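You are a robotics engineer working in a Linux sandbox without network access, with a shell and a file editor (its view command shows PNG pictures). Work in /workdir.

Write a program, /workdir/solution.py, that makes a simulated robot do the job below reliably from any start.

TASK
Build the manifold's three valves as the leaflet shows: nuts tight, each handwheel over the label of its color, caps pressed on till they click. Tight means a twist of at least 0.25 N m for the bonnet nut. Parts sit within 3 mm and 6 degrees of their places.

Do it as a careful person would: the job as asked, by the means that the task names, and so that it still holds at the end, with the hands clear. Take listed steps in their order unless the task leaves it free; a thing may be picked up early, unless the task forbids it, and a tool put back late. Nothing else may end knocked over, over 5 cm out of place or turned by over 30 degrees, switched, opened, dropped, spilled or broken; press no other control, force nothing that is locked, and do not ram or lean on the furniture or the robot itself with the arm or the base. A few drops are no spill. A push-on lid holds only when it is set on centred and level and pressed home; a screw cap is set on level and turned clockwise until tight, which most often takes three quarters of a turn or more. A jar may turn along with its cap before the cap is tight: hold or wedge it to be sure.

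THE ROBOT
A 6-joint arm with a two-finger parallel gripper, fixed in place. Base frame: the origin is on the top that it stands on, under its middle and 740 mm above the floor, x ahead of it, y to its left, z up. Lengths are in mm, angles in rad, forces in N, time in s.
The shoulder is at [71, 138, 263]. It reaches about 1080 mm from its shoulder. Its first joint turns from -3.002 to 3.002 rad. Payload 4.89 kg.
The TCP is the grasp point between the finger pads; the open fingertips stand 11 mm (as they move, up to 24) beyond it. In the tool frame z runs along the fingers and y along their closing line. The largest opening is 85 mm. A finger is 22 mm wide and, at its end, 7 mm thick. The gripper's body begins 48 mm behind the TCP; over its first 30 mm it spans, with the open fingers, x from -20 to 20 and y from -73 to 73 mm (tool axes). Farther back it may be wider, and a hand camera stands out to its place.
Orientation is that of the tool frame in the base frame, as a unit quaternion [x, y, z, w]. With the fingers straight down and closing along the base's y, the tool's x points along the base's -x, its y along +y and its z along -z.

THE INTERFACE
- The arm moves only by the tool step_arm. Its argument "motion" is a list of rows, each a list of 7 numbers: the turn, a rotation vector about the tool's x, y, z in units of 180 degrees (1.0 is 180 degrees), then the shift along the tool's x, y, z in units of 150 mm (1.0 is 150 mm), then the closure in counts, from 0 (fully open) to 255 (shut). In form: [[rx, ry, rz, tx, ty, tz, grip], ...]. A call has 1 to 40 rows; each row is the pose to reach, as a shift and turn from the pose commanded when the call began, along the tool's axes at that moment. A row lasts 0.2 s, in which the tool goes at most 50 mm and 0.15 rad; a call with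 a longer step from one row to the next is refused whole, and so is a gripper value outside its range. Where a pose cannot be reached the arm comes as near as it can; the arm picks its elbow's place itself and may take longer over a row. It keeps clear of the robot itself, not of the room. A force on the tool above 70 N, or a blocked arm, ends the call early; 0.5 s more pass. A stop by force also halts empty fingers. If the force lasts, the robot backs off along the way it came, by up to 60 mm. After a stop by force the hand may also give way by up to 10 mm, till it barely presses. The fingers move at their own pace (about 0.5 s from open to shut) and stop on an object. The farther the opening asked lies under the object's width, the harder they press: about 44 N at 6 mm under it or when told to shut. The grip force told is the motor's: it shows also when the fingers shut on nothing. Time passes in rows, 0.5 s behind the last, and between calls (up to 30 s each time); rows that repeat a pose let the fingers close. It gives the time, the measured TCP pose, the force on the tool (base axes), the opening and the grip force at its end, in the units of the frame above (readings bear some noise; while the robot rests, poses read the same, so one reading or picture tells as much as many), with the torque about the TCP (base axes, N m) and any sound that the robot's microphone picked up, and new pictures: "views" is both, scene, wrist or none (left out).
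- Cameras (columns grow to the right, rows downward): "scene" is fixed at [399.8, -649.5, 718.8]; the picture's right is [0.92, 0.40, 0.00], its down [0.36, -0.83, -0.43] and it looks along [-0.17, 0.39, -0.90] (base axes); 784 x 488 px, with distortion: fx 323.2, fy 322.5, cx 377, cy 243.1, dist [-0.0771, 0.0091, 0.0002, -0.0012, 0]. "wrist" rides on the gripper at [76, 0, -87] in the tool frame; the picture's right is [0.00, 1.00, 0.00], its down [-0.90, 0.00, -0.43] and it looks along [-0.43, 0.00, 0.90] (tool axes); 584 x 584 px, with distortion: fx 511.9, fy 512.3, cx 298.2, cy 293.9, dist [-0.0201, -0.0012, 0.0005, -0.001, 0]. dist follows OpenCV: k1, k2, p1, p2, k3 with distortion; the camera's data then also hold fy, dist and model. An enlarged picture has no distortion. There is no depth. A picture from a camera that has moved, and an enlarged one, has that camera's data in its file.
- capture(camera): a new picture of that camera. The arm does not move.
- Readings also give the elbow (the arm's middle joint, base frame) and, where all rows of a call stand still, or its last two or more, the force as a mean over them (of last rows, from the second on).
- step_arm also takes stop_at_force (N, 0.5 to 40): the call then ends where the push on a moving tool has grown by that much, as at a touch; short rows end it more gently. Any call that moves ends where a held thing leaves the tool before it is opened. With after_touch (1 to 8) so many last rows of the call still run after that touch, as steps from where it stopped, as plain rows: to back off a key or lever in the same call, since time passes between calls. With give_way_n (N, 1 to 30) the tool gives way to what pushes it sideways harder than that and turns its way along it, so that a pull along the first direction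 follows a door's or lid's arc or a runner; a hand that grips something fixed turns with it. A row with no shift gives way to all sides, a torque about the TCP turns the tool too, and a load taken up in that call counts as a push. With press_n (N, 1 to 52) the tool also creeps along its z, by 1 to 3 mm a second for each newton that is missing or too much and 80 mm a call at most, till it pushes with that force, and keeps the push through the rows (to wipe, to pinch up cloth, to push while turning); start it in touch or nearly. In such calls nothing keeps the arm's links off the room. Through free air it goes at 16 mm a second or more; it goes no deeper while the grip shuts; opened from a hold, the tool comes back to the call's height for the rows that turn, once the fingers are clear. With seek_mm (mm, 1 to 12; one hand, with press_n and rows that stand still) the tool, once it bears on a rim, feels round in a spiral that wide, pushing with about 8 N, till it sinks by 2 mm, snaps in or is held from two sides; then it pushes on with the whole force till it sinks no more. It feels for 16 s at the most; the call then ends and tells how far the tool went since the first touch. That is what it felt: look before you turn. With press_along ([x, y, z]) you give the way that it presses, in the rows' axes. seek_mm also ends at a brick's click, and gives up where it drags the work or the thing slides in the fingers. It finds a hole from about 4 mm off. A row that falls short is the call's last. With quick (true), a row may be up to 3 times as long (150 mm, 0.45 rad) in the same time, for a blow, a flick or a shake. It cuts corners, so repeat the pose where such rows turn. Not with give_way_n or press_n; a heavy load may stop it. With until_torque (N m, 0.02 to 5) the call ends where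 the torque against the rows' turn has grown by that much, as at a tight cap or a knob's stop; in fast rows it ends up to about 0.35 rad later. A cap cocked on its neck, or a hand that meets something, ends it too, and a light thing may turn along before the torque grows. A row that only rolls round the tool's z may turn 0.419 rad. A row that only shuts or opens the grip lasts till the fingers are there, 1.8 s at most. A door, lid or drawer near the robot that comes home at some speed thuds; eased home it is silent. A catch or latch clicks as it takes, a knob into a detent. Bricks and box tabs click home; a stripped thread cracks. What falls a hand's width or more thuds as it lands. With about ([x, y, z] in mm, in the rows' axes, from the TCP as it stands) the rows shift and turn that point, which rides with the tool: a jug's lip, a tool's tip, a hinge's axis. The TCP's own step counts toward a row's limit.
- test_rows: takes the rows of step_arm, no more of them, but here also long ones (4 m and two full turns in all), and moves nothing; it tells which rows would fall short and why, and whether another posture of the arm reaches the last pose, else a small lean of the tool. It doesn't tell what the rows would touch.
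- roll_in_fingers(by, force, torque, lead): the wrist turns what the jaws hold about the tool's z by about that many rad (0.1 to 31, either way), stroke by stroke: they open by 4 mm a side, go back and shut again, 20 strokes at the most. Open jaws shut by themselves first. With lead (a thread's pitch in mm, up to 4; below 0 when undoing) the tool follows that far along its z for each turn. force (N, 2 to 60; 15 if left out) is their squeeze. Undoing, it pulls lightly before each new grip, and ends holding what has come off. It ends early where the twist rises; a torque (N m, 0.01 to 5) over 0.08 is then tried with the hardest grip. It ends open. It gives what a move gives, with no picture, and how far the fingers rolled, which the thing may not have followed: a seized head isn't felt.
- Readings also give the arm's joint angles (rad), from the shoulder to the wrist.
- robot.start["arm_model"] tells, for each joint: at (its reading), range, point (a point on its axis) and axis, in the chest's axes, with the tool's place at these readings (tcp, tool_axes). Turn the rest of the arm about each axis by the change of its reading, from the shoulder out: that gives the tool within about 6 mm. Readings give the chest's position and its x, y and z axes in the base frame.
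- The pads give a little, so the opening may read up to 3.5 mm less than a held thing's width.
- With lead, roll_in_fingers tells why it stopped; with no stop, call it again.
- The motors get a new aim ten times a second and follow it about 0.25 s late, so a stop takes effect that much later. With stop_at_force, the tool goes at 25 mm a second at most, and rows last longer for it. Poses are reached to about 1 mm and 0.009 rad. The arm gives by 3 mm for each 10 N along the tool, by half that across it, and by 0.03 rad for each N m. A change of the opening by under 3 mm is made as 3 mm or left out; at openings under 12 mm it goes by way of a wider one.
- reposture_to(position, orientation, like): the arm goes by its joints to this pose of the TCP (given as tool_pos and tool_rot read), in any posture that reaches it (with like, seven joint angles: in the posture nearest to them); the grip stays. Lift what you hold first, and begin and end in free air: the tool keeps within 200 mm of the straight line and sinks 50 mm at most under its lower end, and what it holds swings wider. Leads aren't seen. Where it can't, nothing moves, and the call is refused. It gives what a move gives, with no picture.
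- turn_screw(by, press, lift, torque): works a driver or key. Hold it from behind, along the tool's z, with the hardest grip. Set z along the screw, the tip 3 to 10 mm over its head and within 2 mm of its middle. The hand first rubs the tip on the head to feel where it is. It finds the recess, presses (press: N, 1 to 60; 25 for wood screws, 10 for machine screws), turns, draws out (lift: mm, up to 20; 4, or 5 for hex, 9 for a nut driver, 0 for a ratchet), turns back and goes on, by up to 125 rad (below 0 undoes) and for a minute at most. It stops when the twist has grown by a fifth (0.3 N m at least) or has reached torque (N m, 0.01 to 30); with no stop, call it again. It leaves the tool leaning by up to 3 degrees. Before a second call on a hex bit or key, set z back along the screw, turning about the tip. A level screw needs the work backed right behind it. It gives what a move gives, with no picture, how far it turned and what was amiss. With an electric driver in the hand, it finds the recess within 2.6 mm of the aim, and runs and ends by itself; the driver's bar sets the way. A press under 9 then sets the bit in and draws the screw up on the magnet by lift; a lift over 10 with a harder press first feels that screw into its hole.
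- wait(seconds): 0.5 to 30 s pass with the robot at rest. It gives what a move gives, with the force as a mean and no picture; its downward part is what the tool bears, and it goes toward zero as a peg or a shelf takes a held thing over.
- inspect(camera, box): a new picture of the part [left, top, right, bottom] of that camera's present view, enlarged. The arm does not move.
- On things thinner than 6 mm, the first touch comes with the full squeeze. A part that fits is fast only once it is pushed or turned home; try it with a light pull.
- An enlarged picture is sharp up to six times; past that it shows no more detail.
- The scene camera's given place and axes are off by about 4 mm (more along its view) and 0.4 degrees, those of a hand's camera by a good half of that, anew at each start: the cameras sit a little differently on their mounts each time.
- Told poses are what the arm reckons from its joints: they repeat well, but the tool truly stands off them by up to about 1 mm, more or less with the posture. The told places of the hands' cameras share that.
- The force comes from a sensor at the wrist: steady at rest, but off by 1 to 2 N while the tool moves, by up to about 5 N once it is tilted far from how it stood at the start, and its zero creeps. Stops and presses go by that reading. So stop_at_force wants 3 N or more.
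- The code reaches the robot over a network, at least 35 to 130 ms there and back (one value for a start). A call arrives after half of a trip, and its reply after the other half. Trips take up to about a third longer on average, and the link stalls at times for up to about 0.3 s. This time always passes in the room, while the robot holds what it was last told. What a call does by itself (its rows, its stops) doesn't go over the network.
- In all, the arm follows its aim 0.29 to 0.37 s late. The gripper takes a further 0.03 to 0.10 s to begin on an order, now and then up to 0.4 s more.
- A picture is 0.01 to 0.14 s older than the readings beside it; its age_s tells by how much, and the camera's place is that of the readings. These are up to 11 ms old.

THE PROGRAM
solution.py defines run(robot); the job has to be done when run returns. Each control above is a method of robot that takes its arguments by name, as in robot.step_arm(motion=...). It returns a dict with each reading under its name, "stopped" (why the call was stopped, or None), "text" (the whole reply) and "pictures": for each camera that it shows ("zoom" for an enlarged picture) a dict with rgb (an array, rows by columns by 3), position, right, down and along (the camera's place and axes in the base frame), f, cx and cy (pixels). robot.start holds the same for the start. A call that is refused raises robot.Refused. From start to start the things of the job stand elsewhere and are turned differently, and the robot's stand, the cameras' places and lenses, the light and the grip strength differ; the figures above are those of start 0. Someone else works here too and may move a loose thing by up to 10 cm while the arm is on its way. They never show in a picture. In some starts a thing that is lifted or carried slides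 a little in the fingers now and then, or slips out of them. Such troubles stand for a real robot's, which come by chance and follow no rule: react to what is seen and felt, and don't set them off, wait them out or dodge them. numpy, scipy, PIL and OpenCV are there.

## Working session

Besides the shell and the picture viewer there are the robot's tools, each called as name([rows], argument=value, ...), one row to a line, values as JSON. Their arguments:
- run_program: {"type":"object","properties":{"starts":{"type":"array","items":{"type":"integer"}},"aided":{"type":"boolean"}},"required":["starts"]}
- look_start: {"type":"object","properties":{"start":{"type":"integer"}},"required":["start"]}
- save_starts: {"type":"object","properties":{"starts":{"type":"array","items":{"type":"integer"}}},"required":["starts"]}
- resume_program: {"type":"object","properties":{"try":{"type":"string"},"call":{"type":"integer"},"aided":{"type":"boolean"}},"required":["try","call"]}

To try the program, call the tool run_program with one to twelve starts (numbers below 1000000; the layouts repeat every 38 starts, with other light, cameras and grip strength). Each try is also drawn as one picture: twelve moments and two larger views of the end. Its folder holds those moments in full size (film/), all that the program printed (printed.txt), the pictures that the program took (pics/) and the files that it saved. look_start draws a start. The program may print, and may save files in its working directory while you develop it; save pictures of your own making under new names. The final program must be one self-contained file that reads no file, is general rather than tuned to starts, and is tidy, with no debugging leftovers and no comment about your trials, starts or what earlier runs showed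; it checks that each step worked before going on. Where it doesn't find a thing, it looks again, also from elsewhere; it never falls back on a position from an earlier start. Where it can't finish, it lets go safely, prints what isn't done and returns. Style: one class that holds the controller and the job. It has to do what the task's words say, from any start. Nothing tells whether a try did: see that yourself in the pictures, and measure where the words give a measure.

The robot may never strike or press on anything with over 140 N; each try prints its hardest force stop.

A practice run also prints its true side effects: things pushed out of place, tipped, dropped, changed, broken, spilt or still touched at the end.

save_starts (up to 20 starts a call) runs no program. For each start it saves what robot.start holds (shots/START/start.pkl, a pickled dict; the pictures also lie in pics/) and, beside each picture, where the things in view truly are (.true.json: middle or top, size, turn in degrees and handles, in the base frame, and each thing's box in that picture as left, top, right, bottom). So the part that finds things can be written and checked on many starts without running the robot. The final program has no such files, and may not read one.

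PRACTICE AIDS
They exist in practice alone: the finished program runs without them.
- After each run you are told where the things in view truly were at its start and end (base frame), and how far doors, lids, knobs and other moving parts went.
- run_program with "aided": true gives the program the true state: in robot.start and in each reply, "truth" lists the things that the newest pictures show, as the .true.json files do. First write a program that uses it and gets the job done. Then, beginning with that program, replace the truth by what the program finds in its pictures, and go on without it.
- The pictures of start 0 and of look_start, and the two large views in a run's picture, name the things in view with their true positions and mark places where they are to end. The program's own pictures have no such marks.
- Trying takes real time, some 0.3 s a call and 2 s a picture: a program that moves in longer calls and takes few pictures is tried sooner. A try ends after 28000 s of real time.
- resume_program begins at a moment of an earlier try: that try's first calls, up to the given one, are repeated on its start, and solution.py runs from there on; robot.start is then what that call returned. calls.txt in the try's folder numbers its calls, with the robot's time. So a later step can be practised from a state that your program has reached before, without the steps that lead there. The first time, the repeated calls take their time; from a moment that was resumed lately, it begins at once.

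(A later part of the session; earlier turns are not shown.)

```bash
cd /workdir && cat src/c_cam.py src/d_fit.py
```

```text
    # ------------------------------------------------------------------ pictures

    def told_place(self, picture):
        axes = np.stack([picture[name] for name in ("right", "down", "along")], -1)
        return self.make_pose(picture["position"], Rotation.from_matrix(axes).as_matrix())

    def shot(self, picture, camera="wrist"):
        """A picture with its camera model. The wrist camera is placed from the tool, as calibrated."""
        lens = np.array([[picture["f"], 0, picture["cx"]], [0, picture.get("fy", picture["f"]), picture["cy"]],
                         [0, 0, 1.0]])
        shot = Record(camera=camera, pose=self.told_place(picture), lens=lens, rgb=picture["rgb"].astype(np.float32),
                      dist=np.array(picture.get("dist", np.zeros(5)), float), tones=None, fingers=None, edges={},
                      opening=self.reading["width"])
        if camera == "wrist":
            shot.tool = self.make_pose(self.reading["tool_pos"], shot.pose[:3, :3] @ self.mount[:3, :3].T)
            shot.pose = shot.tool @ self.camera
        return shot

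    def view(self):
        """The wrist camera's picture from where the arm stands."""
        picture = self.reading.get("pictures", {}).get("wrist")
        if picture is None:
            picture = self.robot.capture(camera="wrist")["pictures"]["wrist"]
        return self.shot(picture)

    def lens_now(self):
        """The wrist camera's model where the arm stands."""
        model = self.shot(self.robot.start["pictures"]["wrist"])
        model.pose = self.pose @ self.camera
        return model

    def close_up(self, point, radius):
        """An enlarged wrist picture of a ball round that point."""
        model = self.lens_now()
        size = model.rgb.shape[0]
        half = np.clip(radius * model.lens[0, 0] / np.linalg.norm(point - model.pose[:3, 3]), 49, size / 2)
        u, v = np.clip(self.project(model, point), half, size - half)
        box = [int(u - half), int(v - half), int(u + half), int(v + half)]
        return self.shot(self.robot.inspect(camera="wrist", box=box)["pictures"]["zoom"])

    @staticmethod
    def project(shot, points):
        local = (np.asarray(points, float) - shot.pose[:3, 3]) @ shot.pose[:3, :3]
        x, y = np.moveaxis(local[..., :2] / np.maximum(local[..., 2:], 1.0), -1, 0)
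        k1, k2, p1, p2, k3 = shot.dist
        r2 = np.minimum(x * x + y * y, 3.0)
        gain = 1 + r2 * (k1 + r2 * (k2 + r2 * k3))
        x, y = x * gain + 2 * p1 * x * y + p2 * (r2 + 2 * x * x), y * gain + p1 * (r2 + 2 * y * y) + 2 * p2 * x * y
        return np.stack([x, y], -1) * np.diag(shot.lens)[:2] + shot.lens[:2, 2]

    @staticmethod
    def at_height(shot, pixels, height):
        flat = cv2.undistortPoints(np.asarray(pixels, float).reshape(-1, 1, 2), shot.lens, shot.dist)[:, 0]
        rays = np.c_[flat, np.ones(len(flat))] @ shot.pose[:3, :3].T
        return shot.pose[:3, 3] + rays * (height - shot.pose[2, 3]) / np.minimum(rays[:, 2:], -0.05)

    def lookup(self, shot, image, points):
        """The image's values where the points show; NaN outside the picture."""
        pixels = self.project(shot, points).astype(np.float32)
        flat = pixels.reshape(-1, 2)
        grid = np.resize(flat, (len(flat) // 1000 + 1, 1000, 2))
        values = cv2.remap(image, grid, None, cv2.INTER_LINEAR, borderValue=(np.nan,) * 4)
        return values.reshape(-1, *image.shape[2:])[:len(flat)].reshape(pixels.shape[:-1] + image.shape[2:])

    def tones(self, shot):
        """Per-pixel likeness (0 to 1) to the materials on the bench, judged against the bench's wood."""
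        if shot.tones is None:
            level = np.log(cv2.GaussianBlur(shot.rgb, (0, 0), 0.8) + 5.0)
            warm, cool = level[..., 0] - level[..., 1], level[..., 2] - level[..., 1]
            woody = (warm > 0.03) & (warm < 0.55) & (cool < -0.1) & (cool > -0.75) & (level[..., 1] > 3.2)
            if woody.mean() > 0.25 or shot.camera not in self.wood:
                self.wood[shot.camera] = [np.median(channel[woody]) for channel in (warm, cool, level[..., 1])]
            warm, cool, light = [a - b for a, b in zip((warm, cool, level[..., 1]), self.wood[shot.camera])]
            ramp = self.ramp
            shot.tones = {
                "red": ramp(warm, 0.3, 0.5) * ramp(cool, -0.1, 0.1),
                "green": ramp(-warm, 0.5, 0.7) * ramp(-cool, -0.55, -0.35),
                "blue": ramp(cool, 0.6, 0.8) * ramp(-warm, 0.45, 0.6),
                "brass": ramp(-cool, 0.15, 0.35) * ramp(warm, -0.25, -0.15),
                "grey": ramp(cool - warm, 0.2, 0.4) * ramp(-warm, -0.05, 0.05) * ramp(warm, -0.6, -0.45)
                * ramp(-cool, -0.85, -0.7),
            }
            shot.warm, shot.cool, shot.light = warm, cool, light
        return shot.tones

    @staticmethod
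    def ramp(values, low, high):
        return np.clip((values - low) / (high - low), 0, 1).astype(np.float32)

    # ------------------------------------------------------------------ finding the manifold

    def label_blobs(self, shot):
        blobs = []
        for colour in COLOURS:
            mask = cv2.morphologyEx((self.tones(shot)[colour] > 0.5).astype(np.uint8), cv2.MORPH_CLOSE, np.ones((3, 3)))
            for contour in cv2.findContours(mask, cv2.RETR_EXTERNAL, cv2.CHAIN_APPROX_SIMPLE)[0]:
                if len(contour) >= 4:
                    points = self.at_height(shot, contour[:, 0], LABEL_Z)[:, :2]
                    centre, size, _ = cv2.minAreaRect(points.astype(np.float32))
                    if 22 < max(size) < 100 and 5 < min(size) < 42:
                        blobs.append(np.array(centre))
        return blobs

    def match_manifold(self, shot):
        """The best row of three labels with a brass pipe behind it: (score, frame, colours)."""
        tones = self.tones(shot)
        patch = np.array(list(product(np.linspace(-32, 32, 9), (-9, 9), [LABEL_Z]))) + [0, LABEL_Y, 0]
        labels = np.array([patch + [x, 0, 0] for x in (-PITCH, 0, PITCH)])
        pipe = np.array(list(product(np.linspace(-130, 130, 27), (-6, 0, 6), [45])))
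        best = (0.0, None, None)
        for a, b in permutations(self.label_blobs(shot), 2):
            length = np.linalg.norm(b - a)
            for first, second in ((-1, 1), (-1, 0), (0, 1)):
                if abs(length - (second - first) * PITCH) > 22:
                    continue
                frame = self.make_pose([0, 0, 0], self.turn("z", np.arctan2(*(b - a)[::-1])))
                frame[:2, 3] = (a + b) / 2 - self.apply(frame, [(first + second) * PITCH / 2, LABEL_Y, 0])[:2]
                seen = {colour: np.nan_to_num(self.lookup(shot, tones[colour], self.apply(frame, labels))).mean(1)
                        for colour in COLOURS}
                brass = np.nan_to_num(self.lookup(shot, tones["brass"], self.apply(frame, pipe))).mean()
                for order in permutations(COLOURS):
                    score = np.mean([seen[colour][i] for i, colour in enumerate(order)]) * min(1.0, brass / 0.6)
                    if score > best[0]:
                        best = (score, frame, order)
        return best

    def sight_gap(self, eyes, point, ignore):
        """How closely the lines of sight from the eyes to the point pass anything that stands on the bench."""
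        rays = eyes - point
        lengths = np.linalg.norm(rays, axis=1)[:, None]
        shares = np.minimum(np.geomspace(20, 600, 16) / lengths, 1)
        line = point + rays[:, None] * shares[..., None]
        return np.min([self.distance(line, block).min(1) for block in self.solids(ignore)], 0)

    def look_at(self, point, distance=500.0):
        """Takes a wrist picture that has the point near its middle; None if the arm can't get there."""
        plain = np.array(list(product(np.radians(np.arange(0, 360, 15)), np.radians([-12, 0, 12, 25, 45]), [0], [0], [0],
                                      (1.0, 0.85))))
        odd = self.random.uniform([0, -0.6, -0.8, -0.25, -0.3, 0.7], [2 * np.pi, 1.3, 0.8, 0.25, 0.05, 1.25], (2500, 6))
        yaw, lean, side, right, down, away = np.vstack([plain, odd]).T
        axes = self.tool_axes(yaw, lean) @ self.turn("x", side)
        sight = axes @ self.camera[:3, :3] @ np.c_[right, down, np.ones(len(yaw))][..., None]
        sight = sight[..., 0] / np.linalg.norm(sight, axis=1)
        eyes = point - sight * distance * away[:, None]
        postures = self.posture(self.make_pose(eyes - axes @ self.camera[:3, 3], axes), False)
        gaps = self.clearance(postures, self.opening)
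        hidden = np.clip(25 - self.sight_gap(eyes, point + 30 * UP, self.parts + self.valves), 0, 30)
        cost = (2 * (40 - gaps) + 4 * hidden + 160 * (1 + sight[:, 2]) + 60 * np.abs(1 - away) + 15 * np.abs(side)
                + 150 * np.hypot(right, down) + 0.03 * np.linalg.norm((postures - self.posture(self.pose)) * METRIC, axis=1))
        for index in [index for index in np.argsort(cost) if gaps[index] > 12][:4]:
            if self.travel(postures[index], views="wrist"):
                return self.view()
        return None

    def find_manifold(self):
        score, frame, _ = self.match_manifold(self.shot(self.robot.start["pictures"]["scene"], "scene"))
        hints = [frame[:3, 3]] if score > 0.25 else []
        facing = self.posture(self.pose)[0]
        sweep = sorted(np.radians(np.arange(-90, 91, 36)), key=lambda azimuth: abs(azimuth - facing))
        hints += [self.base + self.apply(self.make_pose([0, 0, 0], self.turn("z", a)), [480, 0, 0]) for a in sweep]
        for hint in hints:
            for _ in range(2):
                shot = self.look_at(hint)
                if shot is None:
                    break
                score, frame, colours = self.match_manifold(shot)
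                if score > 0.7:
                    self.set_manifold(frame, colours)
                    return shot
                if score < 0.25:
                    break
                hint = frame[:3, 3]
        raise RuntimeError("the manifold was not found")

    def set_manifold(self, frame, colours):
        self.frame = frame
        self.valves = [Record(colour=colour, neck=self.on_manifold(x, 0, NECK_TOP), outline=[(19, NECK_TOP)], done=[])
                       for x, colour in zip((-PITCH, 0, PITCH), colours)]

    # ------------------------------------------------------------------ fitting outlines to pictures

    @staticmethod
    def edges(shot, blur):
        """The picture's edges as a field of doubled angles; faint and strong edges count nearly alike."""
        if blur in shot.edges:
            return shot.edges[blur]
        level = np.log(cv2.GaussianBlur(shot.rgb, (0, 0), blur) + 10)
        dx, dy = (cv2.Sobel(level, cv2.CV_32F, *order) * blur / 8 for order in ((1, 0), (0, 1)))
        xx, yy, xy = ((a * b).sum(2) for a, b in ((dx, dx), (dy, dy), (dx, dy)))
        strength = np.sqrt(xx + yy) + 1e-6
        peak = cv2.dilate(strength, np.ones((2 * int(1.3 * blur + 0.5) + 1,) * 2))
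        shot.edges[blur] = np.stack([xx - yy, 2 * xy], -1) / (strength * (peak + 0.03))[..., None]
        return shot.edges[blur]

    def matcher(self, shot, lines, pose, blur):
        """A function that scores (up to 1) how well lines, [point, tangent] each, show at poses near this one."""
        points = self.apply(pose, lines[:, 0])
        tangent = self.project(shot, points + lines[:, 1] @ pose[:3, :3].T) - self.project(shot, points)
        angle = 2 * np.arctan2(tangent[:, 1], tangent[:, 0])
        wanted = -np.stack([np.cos(angle), np.sin(angle)], -1)
        scale = shot.lens[0, 0] / np.linalg.norm(pose[:3, 3] - shot.pose[:3, 3])
        field = self.edges(shot, 0.9 * 1.4 ** max(0, round(np.log(blur * scale / 0.9) / np.log(1.4))))

        def score(poses):
            placed = lines[:, 0] @ np.swapaxes(poses[:, :3, :3], 1, 2) + poses[:, None, :3, 3]
            return np.nan_to_num(self.lookup(shot, field, placed) * wanted).sum(-1).mean(-1)

        return score

    @staticmethod
    def grid(spans, counts):
        return np.array(list(product(*[np.linspace(-span, span, count) for span, count in zip(spans, counts)])))

    def climb(self, score, start, steps, rounds=5):
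        """The nearby top of a function that scores many parameter sets at once: (parameters, score)."""
        best, pattern = np.array(start, float), self.grid(steps, [5 if len(steps) < 4 else 3] * len(steps))
        for shrink in 0.6 ** np.arange(rounds):
            scores = score(best + shrink * pattern)
            best = best + shrink * pattern[scores.argmax()]
        return best, scores.max()

    def ring_lines(self, radius, height, count):
        points = self.circle(radius, height, count)
        return np.stack([points, np.cross(UP, points) / radius], 1)

    # ------------------------------------------------------------------ necks and camera calibration

    def find_neck(self, shot, guess, doubt):
        """The middle of a neck's top ring as this one picture shows it, or None."""
        lines = np.vstack([self.ring_lines(radius, 0.0, 60) for radius in NECK_RINGS])
        score = self.matcher(shot, lines, self.make_pose(guess), 0.4)
        tried = guess + self.grid((11, 11, 0), (56, 56, 1))
        start = tried[score(self.make_pose(tried)).argmax()]
        score = self.matcher(shot, lines, self.make_pose(start), 0.2)
        sight = (start - shot.pose[:3, 3]) / np.linalg.norm(start - shot.pose[:3, 3])
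        axes = np.array([shot.pose[:3, 0], shot.pose[:3, 1], sight])
        shift, quality = self.climb(lambda shifts: score(self.make_pose(start + shifts @ axes)), [0, 0, 0], (0.5, 0.5, doubt), 7)
        return start + shift @ axes if quality > 0.4 else None

    def measure_necks(self):
        """Rolls the hand over each neck; the necks' seeming motion tells how the camera really sits."""
        shots = []
        plan = [(1, 210, -1.55), (1, 210, 1.55), (1, 120, 1.55), (1, 120, -1.55),
                (0, 120, -1.55), (0, 120, 1.55), (2, 120, 1.55), (2, 120, -1.55)]
        for below, height, roll in plan:
            postures = self.upright_postures([*self.valves[below].neck[:2], height], roll)
            posture = next((posture for posture in postures if self.travel(posture)), None)
            if posture is None:
                continue
            self.line(self.links(posture).pose, rest=1)
            for index, valve in enumerate(self.valves):
                if index == below or height > 200 and np.abs(self.project(self.lens_now(), valve.neck) - 292).max() < 262:
                    shots.append((index, self.close_up(valve.neck, 27)))
        for doubt in (3.0, 0.5):
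            sightings = []
            for index, shot in shots:
                shot.pose = shot.tool @ self.camera
                seen = self.find_neck(shot, self.valves[index].neck, doubt)
                if seen is not None:
                    sightings.append((index, shot.tool, self.apply(np.linalg.inv(shot.pose), seen)))
            self.calibrate(sightings)

    def upright_postures(self, position, roll):
        """Free postures with the fingers straight down at that point, nearest to that roll first."""
        poses = self.make_pose(position, self.tool_axes(np.radians(np.arange(0, 360, 20))))
        postures = self.posture(np.concatenate([poses, poses]), np.repeat([False, True], len(poses)))
        flipped, gaps = postures[:, 4] > np.pi / 2, self.clearance(postures, self.opening)
        turned = np.abs(np.angle(np.exp(1j * (postures[:, 5] + np.pi * flipped - roll))))
        return [postures[index] for index in np.argsort(turned + 0.8 * flipped) if gaps[index] > 8][:2]

    def calibrate(self, sightings):
        """Finds the camera's place on the hand and the necks' places that agree with all sightings."""
        if len(sightings) < 5 or len({index for index, _, _ in sightings}) < 3:
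            raise RuntimeError("the valves' necks could not be measured")
        guesses = np.array([[*valve.neck[:2], NECK_TOP] for valve in self.valves])

        def unpack(numbers):
            camera = self.mount @ self.make_pose(numbers[:3], Rotation.from_rotvec(numbers[3:6] / 300).as_matrix())
            return camera, guesses + np.c_[numbers[7:].reshape(3, 2), np.full(3, numbers[6])]

        def misfit(numbers):
            camera, necks = unpack(numbers)
            errors = [numbers[:7] / [2, 2, 4, 1.3, 1.3, 1.3, 0.5], (necks[0] + necks[2] - 2 * necks[1])[:2] / 0.3,
                      [(np.linalg.norm(necks[2] - necks[0]) - 2 * PITCH) / 0.15]]
            for index, tool, seen in sightings:
                local = self.apply(np.linalg.inv(tool @ camera), necks[index])
                errors.append((local[:2] * seen[2] / local[2] - seen[:2]) / 0.15)
                errors.append([(local[2] - seen[2]) / (0.015 * seen[2])])
            return np.concatenate(errors)

        result = least_squares(misfit, np.zeros(13), loss="soft_l1", f_scale=2.0)
        self.note("calibration", result.x, result.fun[7:])
        self.camera, necks = unpack(result.x)
        self.note("necks", necks)
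        along = necks[2] - necks[0]
        self.frame = self.make_pose([*necks[1, :2], 0.0], self.turn("z", np.arctan2(along[1], along[0])))
        for valve, neck in zip(self.valves, necks):
            valve.neck = neck
```

```bash
cd /workdir && cat src/e_room.py src/e_parts.py src/e_watch.py
```

```text
    # ------------------------------------------------------------------ the room

    def look_round(self):
        """Pictures of the whole bench, taken from high up while the room behind the manifold is still unknown."""
        self.limits = [self.by_manifold((0, 560, 145), (1500, 500, 145)), self.by_manifold((0, 860, 700), (1500, 500, 700)),
                       self.by_manifold((0, 0, 75), (1500, 1500, 75))]
        shots = [self.look_at(self.on_manifold(x, y)) for x, y in LOOKS]
        return [shot for shot in shots if shot is not None]

    def fingers(self, shot):
        """An image that is 1 where the picture shows the fingers."""
        if shot.fingers is None:
            shot.fingers = np.zeros(shot.rgb.shape[:2], np.float32)
            tip, half = self.tip_reach(shot.opening), shot.opening / 2
            pad = [(11.5, half + y, tip - z) for y, z in ((0, -0.5), (7.5, -0.5), (22, 30), (22, 45), (0, 45))]
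            links = [(19, half + y, tip - 42) for y in (-2, 26)] + [(19, y, -62) for y in (0, 56 + half / 3)]
            for outline, side in product((pad, links), (-1, 1)):
                corners = np.vstack([np.array(outline) * (face, side, 1) for face in (-1, 1)])
                pixels = self.project(shot, self.apply(shot.tool, corners)).astype(np.int32)
                cv2.fillConvexPoly(shot.fingers, cv2.convexHull(pixels), 1.0)
        return shot.fingers

    def covered(self, shot, blocks):
        """Where the picture shows the hand or one of the blocks."""
        mask = cv2.dilate(self.fingers(shot).astype(np.uint8), np.ones((15, 15)))
        for block in blocks:
            corners = self.grid(block.half, np.clip(block.half // 12, 2, 20).astype(int))
            points = self.apply(block.pose, (corners[:, None] + self.circle(block.rounding + 3, 0, 12)).reshape(-1, 3))
            points = points[(points - shot.pose[:3, 3]) @ shot.pose[:3, 2] > 15]
            if len(points):
                cv2.fillConvexPoly(mask, cv2.convexHull(self.project(shot, points).astype(np.int32)), 1)
        return mask > 0

    def plan_views(self, shots, image, height):
        """Each shot's image as it would look from straight above, in the manifold's frame; NaN where hidden."""
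        points = self.on_manifold(*np.meshgrid(PLAN, PLAN), height)
        views = []
        for shot in shots:
            self.tones(shot)
            shot.pose = shot.tool @ self.camera
            values = np.where(self.covered(shot, self.solids(self.parts)), np.float32(np.nan), image(shot))
            views.append(self.lookup(shot, values, points))
        return np.array(views)

    def find_border(self, views, outline, allowed, limit):
        """The pose in the manifold's frame at which the views are most clearly higher inside the outline than outside.

        The outline is [x, y, outward x, outward y] for each of its points. None if it shows at no allowed cell.
        """
        tried = np.argwhere(allowed)
        best = (0.28, None)
        for yaw in np.radians(np.arange(-8, 8.1, 1)) if len(tried) else ():
            point, out = (np.reshape(outline, (-1, 2, 2)) @ self.turn("z", yaw)[:2, :2].T).transpose(1, 0, 2)[..., ::-1]
            inner, outer = (np.clip(tried[:, None] + np.round((point + side * out) / 3).astype(int), 0, len(PLAN) - 1)
                            for side in (-1, 1))
            contrast = views[:, inner[..., 0], inner[..., 1]] - views[:, outer[..., 0], outer[..., 1]]
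            scores = np.nan_to_num(np.clip(contrast, -limit, limit)).mean(2).sum(0) / limit
            ties = tried[scores > scores.max() - 0.02 * abs(scores.max())].mean(0)
            pose = self.make_pose([*(PLAN[0] + 3 * ties[::-1]), 0], self.turn("z", yaw))
            best = max(best, (scores.max(), pose), key=lambda item: item[0])
        return best[1]

    def map_room(self, shots):
        """Measures the leaflets, the walls, the cartridge holder and whatever else lies on the bench."""
        self.furniture, self.floors = [], [self.by_manifold((0, 0, LABEL_Z / 2), (160, 62, LABEL_Z / 2))]
        grey = np.fmin.reduce(self.plan_views(shots, lambda shot: shot.cool - shot.warm, 0.0), keepdims=True)
        x, y = np.meshgrid(PLAN, PLAN)
        wide, deep = CARD
        card = [(along, -deep, 0, -5) for along in np.linspace(10 - wide, wide - 10, 24)]
        card += [(side * wide, along, side * 5, 0) for side in (-1, 1) for along in np.linspace(8 - deep, deep - 8, 12)]
        open_bench = np.ones(x.shape, bool)
        for _ in range(3):
            pose = self.find_border(grey, card, open_bench & (y > 190) & (y < 340) & (x > -350), 0.15)
            if pose is None:
                break
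            self.furniture += self.leaflet(self.frame @ pose)
            open_bench &= np.abs(x - pose[0, 3]) > 2 * wide
        if not self.furniture:
            raise RuntimeError("the leaflet was not found")
        rear = self.find_border(grey, [(along, 0, 0, -8) for along in range(-600, 601, 15)], (x == 0) & (y > 320), 0.15)
        left = self.find_border(grey, [(0, along, 8, 0) for along in range(-300, 301, 15)], (y == 0) & (x < -470), 0.15)
        self.limits = [self.by_manifold((1100, 0, 80), (500, 300, 80))]
        for pose, centre, half in ((rear, (0, 502, 500), (1500, 500, 500)), (rear, (0, 488, 830), (1500, 500, 500)),
                                   (left, (-505, 0, 500), (500, 1500, 500))):
            if pose is not None:
                self.limits.append(self.block(self.apply(self.frame @ pose, centre), half, 0, (self.frame @ pose)[:3, :3]))
        dark = self.plan_views(shots, lambda shot: -shot.light, 2 * HOLDER[2])
        holes = [(*(11 * out[:2] + (0, at)), *(4 * out[:2])) for at in HOLDER_HOLES for out in self.circle(1, 0, 8)]
        pose = self.find_border(dark, holes, (np.abs(np.abs(x) - 260) < 80) & (np.abs(y) < 130), 0.4)
        if pose is not None:
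            pose = self.frame @ pose
            self.floors.append(self.block(pose[:3, 3] + HOLDER[2] * UP, HOLDER, 0, pose[:3, :3]))
        self.furniture += self.clutter(shots)

    def leaflet(self, pose):
        faces = []
        for foot in (-CARD[1], CARD[1]):
            run, rise = RIDGE[0] - foot, RIDGE[1]
            faces.append(self.block(self.apply(pose, [0, foot + run / 2, rise / 2]), [CARD[0] + 2, np.hypot(run, rise) / 2, 4],
                                    0, pose[:3, :3] @ self.turn("x", np.arctan2(rise, run))))
        return faces + [self.block(pose[:3, 3], [*CARD, 1], 0, pose[:3, :3])]

    def clutter(self, shots):
        """Columns over the things on the bench that are too large to be parts."""
        grey = np.fmin.reduce(self.plan_views(shots, lambda shot: shot.cool - shot.warm, 0.0))
        points = self.on_manifold(*np.meshgrid(PLAN, PLAN), 5.0)
        taken = (np.nan_to_num(grey) > 0.15) & np.all([self.distance(points, block) > 10 for block in self.limits], 0)
        taken = cv2.morphologyEx(taken.astype(np.uint8), cv2.MORPH_OPEN, np.ones((3, 3)))
        columns = []
        for contour in cv2.findContours(taken, cv2.RETR_EXTERNAL, cv2.CHAIN_APPROX_SIMPLE)[0]:
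            centre, radius = cv2.minEnclosingCircle(PLAN[contour[:, 0]].astype(np.float32))
            if 55 < radius < 110 and 9 * cv2.contourArea(contour) > 1.4 * radius ** 2:
                columns.append(self.column(self.on_manifold(*centre), radius + 2, 40))
        return columns

    # ------------------------------------------------------------------ what a part looks like

    @staticmethod
    def revolve(shape, radius, height, angle):
        radius = radius + shape.lobes * np.cos(6 * angle) * np.clip(radius - 24, 0, 1)
        return np.stack(np.broadcast_arrays(radius * np.cos(angle), radius * np.sin(angle), height), -1)

    @staticmethod
    def in_sight(shape, eye, points):
        """Which points of a part are not hidden by the part itself, all in its own frame."""
        solid = cv2.fillPoly(np.zeros((280, 130), np.uint8), [np.int32(np.round(4 * shape.profile + (0, 8)))], 1)
        solid = cv2.erode(solid, np.ones((5, 5)))
        rays = (eye - points) / np.linalg.norm(eye - points, axis=-1, keepdims=True)
        x, y, z = np.moveaxis(points[:, None] + rays[:, None] * np.geomspace(0.8, 50, 48)[:, None], -1, 0)
        radius = np.hypot(x, y)
        radius -= shape.lobes * np.cos(6 * np.arctan2(y, x)) * (radius > 20)
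        return ~solid[np.clip(4 * z + 8.5, 0, 279).astype(int), np.clip(4 * radius + 0.5, 0, 129).astype(int)].any(1)

    @staticmethod
    def thinned(weights, count):
        """Indices of an even sample, each as likely as its weight."""
        total = np.cumsum(weights) + 1e-9
        return np.minimum(np.searchsorted(total, (np.arange(count) + 0.5) / count * total[-1]), len(total) - 1)

    def edge_lines(self, shape, eye, shows):
        """A part's sharp rims and its outline as seen from the eye: ([point, tangent] each, their length, all points)."""
        angle = np.linspace(0, 2 * np.pi, 72, endpoint=False)
        along = np.linspace(0.05, 0.95, 10)
        starts, ends = [], []
        for index, (a, b) in enumerate(zip(shape.profile, np.roll(shape.profile, -1, 0))):
            if a[0] > 0 and index not in shape.soft:
                starts.append(self.revolve(shape, *a, angle))
                ends.append(np.roll(starts[-1], -1, 0))
            if b[1] > a[1] and not shape.lobes:
                cosine = (a[0] + (b[0] - a[0]) * (eye[2] - a[1]) / (b[1] - a[1])) / max(np.hypot(*eye[:2]), 1e-6)
                for side in (-1, 1) if abs(cosine) < 1 else ():
                    turned = np.arctan2(eye[1], eye[0]) + side * np.arccos(cosine)
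                    starts.append(self.revolve(shape, *(a + (b - a) * (along[:, None] - 0.05)).T, turned))
                    ends.append(self.revolve(shape, *(a + (b - a) * (along[:, None] + 0.05)).T, turned))
        starts, ends = np.vstack(starts), np.vstack(ends)
        points, steps = (starts + ends) / 2, ends - starts
        lengths = np.linalg.norm(np.cross(steps, eye / np.linalg.norm(eye)), axis=1) * shows(points)
        lines = np.stack([points, steps / np.linalg.norm(steps, axis=1, keepdims=True)], 1)
        return lines[self.thinned(lengths, 160)], lengths.sum(), points

    def face_points(self, kind, eye, up):
        """Points spread over the faces that show the part's own colour; chrome only does where it mirrors the room."""
        shape = SHAPES[kind]
        corners, steps = shape.profile, np.roll(shape.profile, -1, 0) - shape.profile
        count = 900
        which = self.thinned(np.linalg.norm(steps, axis=1) * (corners[:, 0] + steps[:, 0] / 2), count)
        radius, height = (corners[which] + steps[which] * (0.1 + np.arange(count) * 0.7549 % 0.8)[:, None]).T
        angle = np.arange(count) * 2.39996
        points = self.revolve(shape, radius, height, angle)
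        out, down = (steps[which] / np.linalg.norm(steps[which], axis=1, keepdims=True)).T[::-1]
        normals = np.c_[out * np.cos(angle), out * np.sin(angle), -down]
        sight = eye / np.linalg.norm(eye)
        facing = normals @ sight
        weights = facing * (facing > 0.2)
        if kind == "cover":
            weights *= 0.001 + (2 * facing * (normals @ up) - sight @ up > 0.1)
        points = points[self.thinned(weights, 120)]
        return points

    def part_matcher(self, shot, part, pose, blur):
        """A function that tells how well the picture shows the part at poses near this one.

        It returns the evidence, which grows with every edge that is explained, or with parts=True the shares of its
        edges and of its faces that show, and how far its colour spills over its outline.
        """
        shape, tones = SHAPES[part.kind], self.tones(shot)
        eye = self.apply(np.linalg.inv(pose), shot.pose[:3, 3])

        def shows(points):
            if part is self.held:
                free = np.abs(self.apply(np.linalg.inv(shot.tool) @ pose, points)[:, 1]) < shot.opening / 2 - 0.3
            else:
                free = self.lookup(shot, self.fingers(shot), self.apply(pose, points)) != 1
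            return self.in_sight(shape, eye, points) & free

        lines, length, rims = self.edge_lines(shape, eye, shows)
        edges = self.matcher(shot, lines, pose, blur)
        faces = self.face_points(part.kind, eye, pose[2, :3])
        faces = faces[shows(faces)]
        outward = np.cross(eye, self.circle(1, 0, 24) @ shot.pose[:3, :3].T @ pose[:3, :3])
        outward /= np.linalg.norm(outward, axis=1, keepdims=True)
        halo = rims[(rims @ outward.T).argmax(0)] + 2.5 * outward
        tone = tones[part.colour or ("brass" if part.kind in ("nut", "cartridge") else "grey")]
        white = (faces[:, 2] < 17.9) & (part.kind == "cartridge")

        def shown(image, points, poses):
            placed = points @ np.swapaxes(poses[:, :3, :3], 1, 2) + poses[:, None, :3, 3]
            return np.nan_to_num(self.lookup(shot, image, placed)).sum(-1)

        def score(poses, parts=False):
            face = (shown(tone, faces[~white], poses) + shown(tones["grey"], faces[white], poses)) / max(len(faces), 1)
            edge, spill = edges(poses), shown(tone, halo, poses) / len(halo) * (part is not self.held)
            if parts:
                return edge, face, spill
            return (edge - 0.3) * length / (10 * shape.radius + 3 * shape.height) + 0.6 * face - 0.4 * spill

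        return score

    # ------------------------------------------------------------------ fitting a part to a picture

    def about_middle(self, kind, pose, shifts, turns):
        """The pose shifted, and turned about the part's middle by rotation vectors in the base frame."""
        axes = Rotation.from_rotvec(turns).as_matrix() @ pose[:3, :3]
        half = SHAPES[kind].height / 2
        return self.make_pose(pose[:3, 3] + half * pose[:3, 2] + shifts - half * axes[..., 2], axes)

    def refine(self, shot, part, pose, moves, blurs):
        """Climbs to the best fit; each move is a shift and a turn of about a millimetre's worth in the picture."""
        moves = np.array(moves, float)
        for blur in blurs:
            score, start = self.part_matcher(shot, part, pose, blur), pose

            def moved(amounts):
                return self.about_middle(part.kind, start, *np.split(amounts @ moves, 2, -1))

            pose = moved(self.climb(lambda amounts: score(moved(amounts)), 0 * moves[:, 0], [1.6 * blur] * len(moves), 4)[0])
        score = self.part_matcher(shot, part, pose, blurs[-1])
        edge, face, spill = np.ravel(score(pose[None], parts=True))
        return Record(pose=pose, evidence=score(pose[None])[0], edge=edge, face=face, spill=spill)

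    def free_moves(self, shot, part, pose):
        shape = SHAPES[part.kind]
        sight = pose[:3, 3] - shot.pose[:3, 3]
        depth = sight * min(0.4 / shape.radius, 0.02)
        turns = pose[:3, :3].T[:3 if shape.lobes else 2] / max(shape.radius, shape.height / 2)
        return [np.r_[shift, 0, 0, 0] for shift in (*shot.pose[:3, :2].T, depth)] + [np.r_[0, 0, 0, turn] for turn in turns]

    def best_shifts(self, shot, part, poses, shifts, blur, count):
        """The best few of the poses, each after the best of the shifts."""
        found = []
        for pose in poses:
            tried = self.shifted(np.tile(pose, (len(shifts), 1, 1)), shifts)
            scores = self.part_matcher(shot, part, pose, blur)(tried)
            found.append((scores.max(), tried[scores.argmax()]))
        return [pose for _, pose in sorted(found, key=lambda item: -item[0])[:count]]

    def spins(self, kind):
        return self.turn("z", np.radians([0, 15, 30, 45] if SHAPES[kind].lobes else [0]))

    def locate(self, shot, part, pixel, floor, tilt):
        """Fits the part near that pixel, lying on that floor at that tilt."""
        shape, fits = SHAPES[part.kind], []
        yaws = np.radians(np.arange(0, 360, 15) if tilt % 180 else [0])
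        axes = (self.turn("z", yaws)[:, None] @ self.turn("y", np.radians(tilt)) @ self.spins(part.kind)).reshape(-1, 3, 3)
        height = floor + self.depth(part.kind, axes[0, 2, 2]) + shape.height / 2 * axes[0, 2, 2]
        poses = self.make_pose(self.at_height(shot, pixel, height) - shape.height / 2 * axes[..., 2], axes)
        for pose in self.best_shifts(shot, part, poses, self.grid((14, 14, 0), (15, 15, 1)), 1.4, 4 if tilt % 180 else 1):
            turns = [UP] * bool(tilt % 180) + [pose[:3, 2]] * bool(shape.lobes)
            moves = list(np.eye(6)[:2]) + [np.r_[0, 0, 0, turn / 25] for turn in turns]
            fits.append(self.refine(shot, part, pose, moves, (1.0, 0.5, 0.25)))
        return max(fits, key=lambda fit: fit.evidence)

    @staticmethod
    def convincing(fit, edge=0.33):
        return fit.edge > edge and fit.face > 0.35 and fit.spill < 0.5 and fit.evidence > 0.45

    def examine(self, shot, part, pixel, floor):
        """Fits the part in a close picture however it lies, leaning on something too."""
        shape = SHAPES[part.kind]
        fits = [self.locate(shot, part, pixel, floor, tilt) for tilt in shape.rests if tilt % 180 == 0]
        if not any(self.convincing(fit, 0.55) for fit in fits):
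            fits += [self.locate(shot, part, pixel, floor, tilt) for tilt in shape.rests if tilt % 180]
        rivals = []
        for fit in sorted(fits, key=lambda fit: -fit.evidence)[:2]:
            rivals.append((fit, self.refine(shot, part, fit.pose, self.free_moves(shot, part, fit.pose), (1.5, 0.6, 0.25))))
        fit, free = max(rivals, key=lambda pair: max(pair[0].evidence, pair[1].evidence) + 0.04 * pair[0].pose[2, 2])
        self.note("examine", part.kind, fit.pose[:3, 3], fit.pose[2, 2], np.array([fit.edge, fit.face, fit.spill, fit.evidence, free.evidence]), free.pose[:3, 3], free.pose[2, 2])
        same = free.pose[:3, 2] @ fit.pose[:3, 2] > 0.992 and np.linalg.norm(free.pose[:3, 3] - fit.pose[:3, 3]) < 8
        sunk = self.depth(part.kind, free.pose[2, 2]) - free.pose[2, 3]
        if same:
            return Record(**{**vars(max(fit, free, key=lambda fit: fit.evidence)), "pose": fit.pose})
        if free.evidence < max(fit.evidence + 0.15, 0.62):
            return fit
        sight = free.pose[:3, 3] - shot.pose[:3, 3]
        free.pose = self.shifted(free.pose, sight * max(sunk, 0) / sight[2])
        return free

    def axis_turned(self, old, new):
        """The new pose with the old one's spin about the part's axis."""
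        turn = Rotation.align_vectors(new[None, :3, 2], old[None, :3, 2])[0]
        return self.make_pose(new[:3, 3], turn.as_matrix() @ old[:3, :3])

    def fit_hold(self, shot, part):
        """Fits the held part, which may have slid or swung in the fingers."""
        shape, expected = SHAPES[part.kind], shot.tool @ part.in_hand
        spun = expected @ self.make_pose([0, 0, 0], self.spins(part.kind))
        ahead, across, along = np.c_[shot.tool[:3, :3].T, np.zeros((3, 3))]
        spin = [np.r_[0, 0, 0, expected[:3, 2] / 25]] * bool(shape.lobes)
        pose = self.best_shifts(shot, part, spun, np.linspace(-2, 2, 5)[:, None] * ahead[:3], 0.7, 1)[0]
        still = self.refine(shot, part, pose, [ahead, across] + spin, (0.5, 0.25))
        poses = [self.about_middle(part.kind, pose, 0, swing * across[:3]) for pose in spun
                 for swing in np.radians(np.arange(-100, 101, 10))]
        shifts = self.grid((14, 0, 16), (15, 1, 17)) @ shot.tool[:3, :3].T
        fits = []
        for pose in self.best_shifts(shot, part, spun, shifts, 1.2, 1) + self.best_shifts(shot, part, poses, shifts, 1.2, 3):
            moves = self.free_moves(shot, part, pose)
            moves = moves[1:3] + moves[5:] + [np.roll(across, 3) / max(shape.radius, 15)]
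            pose = self.refine(shot, part, pose, moves, (1.0, 0.5)).pose
            fits.append(self.refine(shot, part, pose, moves + [across], (0.4, 0.25)))
        slid = max(fits, key=lambda fit: fit.evidence - 0.01 * abs((fit.pose - expected)[:3, 3] @ ahead[:3]))
        self.note("hold", part.kind, *[np.r_[(fit.pose - expected)[:3, 3] @ shot.tool[:3, :3], np.degrees(np.arccos(min(1, fit.pose[:3, 2] @ expected[:3, 2]))), fit.edge, fit.evidence] for fit in (still, slid)])
        return still, slid

    # ------------------------------------------------------------------ keeping track of the loose parts

    def floor_at(self, point):
        under = [block for block in self.floors if self.distance(np.r_[point[:2], 1.0], block) < 0]
        return max([2 * block.half[2] for block in under] + [0.0])

    def still_there(self, shot, part, hidden):
        """False if the picture has a clear view of the part's place and doesn't show it there."""
        body = self.apply(part.pose, self.circle(0.8 * SHAPES[part.kind].radius, 0.7 * SHAPES[part.kind].height, 8))
        ahead = (self.middle(part) - shot.pose[:3, 3]) @ shot.pose[:3, 2] > 50
        if not ahead or np.any(self.lookup(shot, hidden.astype(np.float32), body) != 0):
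            return True
        return self.part_matcher(shot, part, part.pose, 1.0)(part.pose[None], parts=True)[1][0] > 0.2

    def candidates(self, shot):
        """(tone, point) for each patch of a part's colour that nothing known accounts for, the largest first."""
        known = self.covered(shot, self.solids() + [self.by_manifold((0, LABEL_Y, LABEL_Z), (PITCH + 42, 14, 0))])
        found = []
        for tone in TONES:
            mask = (cv2.GaussianBlur(self.tones(shot)[tone], (0, 0), 1.5) > 0.35) & ~known
            mask = cv2.morphologyEx(mask.astype(np.uint8), cv2.MORPH_CLOSE, np.ones((7, 7)))
            _, _, boxes, centres = cv2.connectedComponentsWithStats(mask)
            for (*_, width, height, area), point in zip(boxes[1:], self.at_height(shot, centres[1:], 14.0) if mask.any() else ()):
                scale = np.linalg.norm(point - shot.pose[:3, 3]) / shot.lens[0, 0]
                sized = area * scale ** 2 > 80 and 7 < min(width, height) * scale and max(width, height) * scale < 110
                on_bench = self.in_manifold_frame(point)[1] > -390 and all(self.distance(point, block) > 8 for block in self.limits)
                if sized and on_bench and scale < 1.7:
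                    found.append((-area * scale ** 2, tone, point))
        return [(tone, point) for _, tone, point in sorted(found, key=lambda item: item[0])]

    def identify(self, tone, point):
        """The part that a close picture shows at that point, or None."""
        shot, floor = self.close_up(point, 50), self.floor_at(point)
        parts = [Record(kind=kind, colour=tone if tone in COLOURS else None) for kind in TONES[tone]]
        fits = [self.locate(shot, part, self.project(shot, point), floor, 0) for part in parts]
        if not any(self.convincing(fit, 0.55) for fit in fits):
            fits = [self.examine(shot, part, self.project(shot, point), floor) for part in parts]
        part, fit = max(zip(parts, fits), key=lambda pair: pair[1].evidence)
        self.note("identify", part.kind, fit.pose[:3, 3], fit.pose[2, 2], np.array([fit.edge, fit.face, fit.spill, fit.evidence]))
        part.pose = fit.pose
        return part if self.convincing(fit) else None

    def forget(self, *parts):
        self.parts = [part for part in self.parts if not any(part is other for other in parts)]

    def notice(self, shot):
        """Brings the list of loose parts up to date with the present view."""
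        self.forget(*[part for part in self.parts if not self.still_there(shot, part, self.covered(shot, self.solids([part])))])
        found = []
        for tone, point in self.candidates(shot)[:14]:
            if any(self.lookup(shot, self.covered(shot, self.outline(part)).astype(np.float32), point) for part in found):
                continue
            part = self.identify(tone, point)
            if part is None:
                continue
            found.append(part)
            twins = [other for other in self.parts if np.linalg.norm(self.middle(other) - self.middle(part))
                     < 0.7 * (SHAPES[other.kind].radius + SHAPES[part.kind].radius)]
            if twins and (twins[0].kind, twins[0].colour) == (part.kind, part.colour):
                twins[0].pose = self.axis_turned(twins[0].pose, part.pose)
            else:
                self.forget(*twins)
                self.parts.append(part)

    def survey(self, points, enough=lambda: False):
        for x, y in points:
            shot = None if enough() else self.look_at(self.on_manifold(x, y))
            if shot is not None:
                self.notice(shot)

    def pinpoint(self, part):
        """Checks what is round the part and measures it in a close picture; says whether it is there."""
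        self.notice(self.view())
        if not any(part is other for other in self.parts):
            return False
        point = self.middle(part)
        shot = self.close_up(point, SHAPES[part.kind].height / 2 + SHAPES[part.kind].radius + 8)
        fit = self.examine(shot, part, self.project(shot, point), self.floor_at(point))
        self.keep("hover", shot, part, fit.pose, part.pose)
        if self.convincing(fit):
            part.pose = self.axis_turned(part.pose, fit.pose)
        return self.convincing(fit)

    def look_for(self, part):
        """Looks afresh at the place where the part was."""
        shot = self.look_at(np.r_[self.middle(part)[:2], 0.0], 420.0)
        self.forget(part)
        if shot is not None:
            self.notice(shot)

    def look_after_drop(self):
        part, self.held = self.held, None
        part.pose = self.make_pose([*(self.pose @ part.in_hand)[:2, 3], 0.0])
        self.reading = self.robot.wait(seconds=2)
        self.look_for(part)

    def measure_hold(self):
        """Looks how the part sits in the fingers now."""
        part, shape = self.held, SHAPES[self.held.kind]
        shot = self.close_up(self.apply(self.pose @ part.in_hand, [0, 0, shape.height / 2]), shape.height / 2 + shape.radius + 10)
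        expected = shot.tool @ part.in_hand
        still, slid = self.fit_hold(shot, part)
        small = (np.linalg.norm((still.pose - expected)[:3, 3]) < 1.4 and slid.pose[:3, 2] @ expected[:3, 2] > 0.997
                 and np.linalg.norm((slid.pose - expected)[:3, 3]) < 4.5)
        fit = still if small or slid.evidence < still.evidence + 0.06 else slid
        self.note("SLID" if fit is slid else "still")
        self.keep("hold", shot, part, fit.pose, expected)
        if fit.edge > 0.3:
            part.in_hand = np.linalg.inv(shot.tool) @ self.axis_turned(expected, fit.pose)
```

```bash
cd /workdir && grep -n "pick cartridge" runs/032_start14/log.txt; grep -n -B2 -A60 "pick cartridge" runs/032_start14/log.txt | tail -75 | cut -c1-260
```

```text
111:# pick cartridge [565.44, -437.38, 0.0] 1.0
164:# pick cartridge [603.27, -59.99, 0.0] 1.0
194:# pick cartridge [848.93, -377.93, 0.0] 1.0
180-137 step_arm {'motion': 2} 196.9 [474.5, -298.8, 136.7] [0.0, 0.0, -0.1] [-0.01, -0.01, 0.02] 15.6 39.0 
181-138 step_arm {'motion': 8, 'stop_at_force': 5} 198.6 [474.6, -299.6, 127.7] [0.5, -0.6, 0.4] [0.02, 0.01, 0.01] 15.6 38.2 stopped in row 6: the force on the tool changed by as much as was asked; the commanded pose now lies on the row's line, as far along a
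182-# lowered [-0.35, -0.54, 81.0]
183-139 step_arm {'motion': 6, 'press_n': 40, 'press_along': [-0.004461316088246032, -0.0003200944278562176, 0.9999899970491295]} 200.6 [475.5, -300.0, 112.1] [-5.1, 3.8, 25.2] [0.14, 0.09, 0.02] 15.6 38.8 
184-140 step_arm {'motion': 7} 202.7 [475.5, -300.0, 112.0] [0.7, -2.6, -0.4] [-0.04, 0.03, 0.0] 15.6 38.6 
185-141 step_arm {'motion': 1, 'stop_at_force': 5} 203.6 [475.5, -299.9, 112.0] [1.0, -3.2, -2.8] [-0.04, -0.02, 0.01] 15.6 38.2 
186-# lowered [0.6, -0.97, 65.3]
187-142 step_arm {'motion': 1} 205.4 [475.5, -299.9, 112.0] [0.2, 0.1, 0.0] [0.0, 0.01, 0.02] 31.7 0.0 
188-143 step_arm {'motion': 10} 208.1 [475.1, -299.2, 178.5] [0.3, 0.0, -0.5] [0.0, 0.05, 0.01] 31.7 0.0 
189-144 step_arm {'motion': 4} 209.7 [475.0, -299.1, 178.5] [0.0, -0.4, -0.5] [0.05, 0.0, 0.0] 0.0 31.7 
190-145 step_arm {'motion': 2} 210.8 [475.3, -299.7, 174.0] [0.0, 0.5, 0.0] [-0.07, -0.02, 0.0] 0.0 31.1 
191-146 step_arm {'motion': 7, 'stop_at_force': 5} 213.0 [475.1, -299.8, 153.8] [0.4, 0.1, 1.3] [-0.01, 0.03, 0.01] 0.0 29.1 stopped in row 7: the force on the tool changed by as much as was asked; the commanded pose now lies on the row's line, as far along as
192-# height cartridge -0.3
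193-147 step_arm {'motion': 6} 214.9 [475.0, -298.7, 177.9] [0.1, 0.3, 0.0] [-0.04, -0.01, 0.0] 0.0 30.9 
194:# pick cartridge [848.93, -377.93, 0.0] 1.0
195-# station False [-0.6, 764.63, 100.79, 0.0, 0.0, -0.08] 0.0 [0.0, 0.0, 75.0]
196-148 test_rows {'motion': 14}  every row is in reach
197-149 step_arm {'motion': 13, 'views': 'wrist'} 219.0 [848.2, -379.0, 123.1] [0.4, 0.2, 0.0] [-0.03, 0.04, 0.01] 30.7 0.2 
198-150 inspect {'camera': 'wrist', 'box': [163, 137, 444, 418]}  2.07 times; it has an f, cx and cy of its own
199-# examine cartridge [848.22, -378.86, 0.0] 1.0 [0.58, 0.92, 0.0, 0.82, 0.83] [847.95, -378.77, 0.82] 1.0
200-151 step_arm {'motion': 2} 220.7 [848.3, -379.0, 110.7] [1.0, -0.5, 0.1] [0.05, 0.13, 0.02] 30.7 0.2 
201-152 step_arm {'motion': 13, 'stop_at_force': 6} 224.0 [848.2, -379.2, 46.8] [-0.1, 0.6, 0.0] [-0.09, -0.04, 0.02] 30.7 0.0 
202-153 step_arm {'motion': 2} 225.8 [848.2, -379.2, 46.9] [0.2, 0.7, 0.5] [-0.08, -0.01, 0.0] 15.6 39.0 
203-154 step_arm {'motion': 11} 228.7 [848.1, -379.3, 122.3] [0.4, 0.3, 0.3] [-0.06, 0.04, 0.01] 15.6 38.9 
204-155 test_rows {'motion': 17}  every row is in reach
205-156 step_arm {'motion': 18} 233.2 [380.4, -296.7, 153.3] [0.5, -0.4, 0.3] [0.04, 0.08, 0.01] 15.6 38.6 
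206-157 inspect {'camera': 'wrist', 'box': [80, 141, 522, 584]}  1.31 times; it has an f, cx and cy of its own
207-# hold cartridge [-0.0, 0.07, -0.0, 0.0, 0.65, 0.69] [-0.19, 0.09, 0.73, 0.57, 0.65, 0.68]
208-# still
209-158 step_arm {'motion': 2} 235.4 [380.0, -299.7, 144.6] [0.0, -0.2, 1.2] [0.02, 0.0, 0.01] 15.6 38.8 
210-159 step_arm {'motion': 2} 236.5 [380.0, -299.5, 136.5] [0.2, -0.1, -0.1] [0.0, 0.01, 0.01] 15.6 38.6 
211-160 step_arm {'motion': 8, 'stop_at_force': 5} 238.2 [379.9, -299.4, 127.4] [0.4, -1.4, -0.7] [-0.01, -0.07, 0.02] 15.6 39.1 stopped in row 5: the force on the tool changed by as much as was asked; the commanded pose now lies on the row's line, as far alon
212-# lowered [-0.04, -0.17, 80.5]
213-161 step_arm {'motion': 6, 'press_n': 40, 'press_along': [0.0030001050036751295, 0.0051961818663653235, 0.999981999369978]} 240.1 [380.3, -299.7, 111.9] [-2.6, 2.7, 27.0] [0.01, 0.07, 0.05] 15.6 38.5 
214-162 step_arm {'motion': 7} 242.2 [380.3, -299.7, 111.9] [1.9, -4.4, -3.5] [-0.19, -0.05, 0.03] 15.6 38.7 
215-163 step_arm {'motion': 1, 'stop_at_force': 5} 243.2 [380.3, -299.7, 112.0] [2.3, -4.9, -6.0] [-0.22, -0.06, 0.02] 15.6 39.1 
216-# lowered [0.39, -0.6, 65.1]
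217-164 step_arm {'motion': 1} 244.7 [380.3, -299.6, 111.9] [0.4, 0.1, 0.1] [-0.02, 0.05, 0.02] 31.7 0.0 
218-165 step_arm {'motion': 10} 247.4 [380.2, -300.3, 180.1] [0.0, -0.5, 0.1] [0.07, -0.01, -0.02] 31.7 0.0 
219-166 step_arm {'motion': 4} 249.0 [380.2, -298.7, 178.1] [0.1, 0.3, 0.1] [-0.04, 0.0, -0.02] 0.0 31.1 
220-167 step_arm {'motion': 2} 250.1 [379.1, -299.0, 174.3] [0.0, -0.2, 0.7] [0.03, -0.02, 0.02] 0.0 31.1 
221-168 step_arm {'motion': 7, 'stop_at_force': 5} 252.3 [379.8, -300.1, 153.5] [-0.1, -0.4, 1.3] [0.03, -0.05, 0.01] 0.0 28.4 stopped in row 7: the force on the tool changed by as much as was asked; the commanded pose now lies on the row's line, as far along 
222-# height cartridge -0.6
223-169 step_arm {'motion': 6} 254.2 [380.6, -298.6, 177.9] [-0.2, -0.1, 0.2] [0.01, -0.04, -0.01] 0.0 31.0 
224-# pick nut [665.48, -124.9, 0.0] 1.0
225-# station False [-0.42, 503.73, 79.22, 0.0, 0.0, 0.01] 0.0 [0.0, 0.0, 75.0]
226-170 test_rows {'motion': 14}  every row is in reach
227-171 step_arm {'motion': 13, 'views': 'wrist'} 258.4 [665.7, -125.2, 101.2] [-0.3, -0.3, 1.0] [0.02, -0.06, 0.0] 54.5 0.2 
228-172 inspect {'camera': 'wrist', 'box': [209, 181, 394, 366]}  3.15 times; it has an f, cx and cy of its own
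229-# examine nut [664.99, -125.85, 0.0] 1.0 [0.62, 0.96, 0.0, 0.91, 0.93] [665.16, -125.91, -0.02] 1.0
230-173 step_arm {'motion': 2} 260.4 [664.9, -126.5, 89.1] [0.1, -0.5, -0.1] [0.06, -0.01, 0.0] 54.5 0.1 
231-174 step_arm {'motion': 13, 'stop_at_force': 6} 263.7 [665.0, -125.7, 25.3] [0.8, -0.4, 0.2] [0.06, 0.1, 0.02] 54.5 0.0 
232-175 step_arm {'motion': 2} 265.0 [665.0, -125.8, 25.3] [-0.1, 0.3, 0.5] [-0.03, 0.0, 0.01] 38.4 38.8 
233-176 step_arm {'motion': 11} 267.9 [665.5, -125.7, 100.2] [0.6, 0.4, -0.4] [-0.04, 0.07, 0.0] 38.4 38.7 
234-177 test_rows {'motion': 12}  every row is in reach
235-178 step_arm {'motion': 13} 271.4 [474.0, -298.7, 178.8] [0.2, 0.0, -0.3] [-0.01, 0.01, 0.0] 38.4 38.8 
236-179 inspect {'camera': 'wrist', 'box': [153, 250, 449, 545]}  1.96 times; it has an f, cx and cy of its own
237-# hold nut [0.0, 0.04, -0.0, 0.0, 0.61, 0.89] [0.24, -0.01, -0.46, 0.31, 0.65, 0.93]
238-# still
239-180 step_arm {'motion': 2} 273.3 [475.3, -299.4, 169.3] [0.3, -0.8, -0.3] [0.1, 0.02, 0.0] 38.4 38.5 
240-181 step_arm {'motion': 2} 274.4 [475.3, -298.6, 161.8] [-0.2, -0.2, 0.1] [0.03, -0.04, 0.01] 38.4 38.6 
241-182 step_arm {'motion': 20, 'stop_at_force': 5} 279.2 [474.9, -299.5, 105.8] [0.2, 0.0, 1.4] [0.0, -0.02, -0.03] 38.4 38.7 stopped in row 20: the force on the tool changed by as much as was asked; the commanded pose now lies on the row's line, as far along
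242-# lowered [0.02, -0.36, 80.5]
243-183 step_arm {'motion': 1} 280.4 [473.9, -299.5, 106.0] [-0.7, -0.4, 0.6] [0.06, -0.11, 0.02] 54.5 0.0 
244-184 step_arm {'motion': 10} 283.1 [474.1, -299.5, 175.9] [-0.1, -0.6, 0.5] [0.07, -0.02, 0.0] 54.5 0.1 
245-185 step_arm {'motion': 4} 284.6 [475.4, -299.2, 176.1] [-0.1, -0.9, -0.2] [0.12, -0.02, 0.01] 22.3 0.0 
246-186 step_arm {'motion': 2} 285.8 [475.3, -299.4, 171.7] [0.5, 0.0, 0.8] [-0.01, 0.04, -0.01] 22.3 0.1 
247-187 step_arm {'motion': 16, 'stop_at_force': 5} 289.5 [474.6, -299.0, 120.6] [-0.3, -0.4, 1.9] [0.02, -0.07, 0.02] 22.3 0.0 stopped in row 16: the force on the tool changed by as much as was asked; the commanded pose now lies on the row's line, as far alon
248-# height nut 5.0
249-188 step_arm {'motion': 9} 292.0 [474.4, -298.7, 175.7] [-0.2, 0.3, 0.3] [-0.05, -0.06, -0.01] 22.3 0.0 
250-189 step_arm {'motion': 4} 293.6 [475.5, -299.4, 175.3] [-0.1, -0.3, 0.4] [0.03, -0.03, -0.01] 54.5 0.0 
251-190 step_arm {'motion': 14, 'stop_at_force': 6} 297.1 [474.7, -299.7, 106.5] [0.2, -0.4, 0.9] [0.06, 0.02, 0.02] 54.5 0.0 
252-191 roll_in_fingers {'by': 28, 'force': 20, 'torque': 0.45, 'lead': 1.6} 363.4 [474.8, -299.4, 101.7] [-0.4, -0.4, -0.5] [0.04, -0.08, 0.0] 57.1 0.0 fingers rolled: 18.326|strokes: 7
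253-192 roll_in_fingers {'by': 28, 'force': 20, 'torque': 0.45, 'lead': 1.6} 386.3 [474.9, -299.4, 101.5] [-1.0, -1.0, -0.2] [0.13, -0.17, 0.01] 57.1 0.1 fingers rolled: 0.489|strokes: 2|stopped: the twist at the wrist rose to the torque asked for
254-193 step_arm {'motion': 11} 389.3 [474.9, -299.3, 175.7] [0.6, -0.1, 0.9] [0.01, 0.06, 0.0] 57.1 0.0 
```

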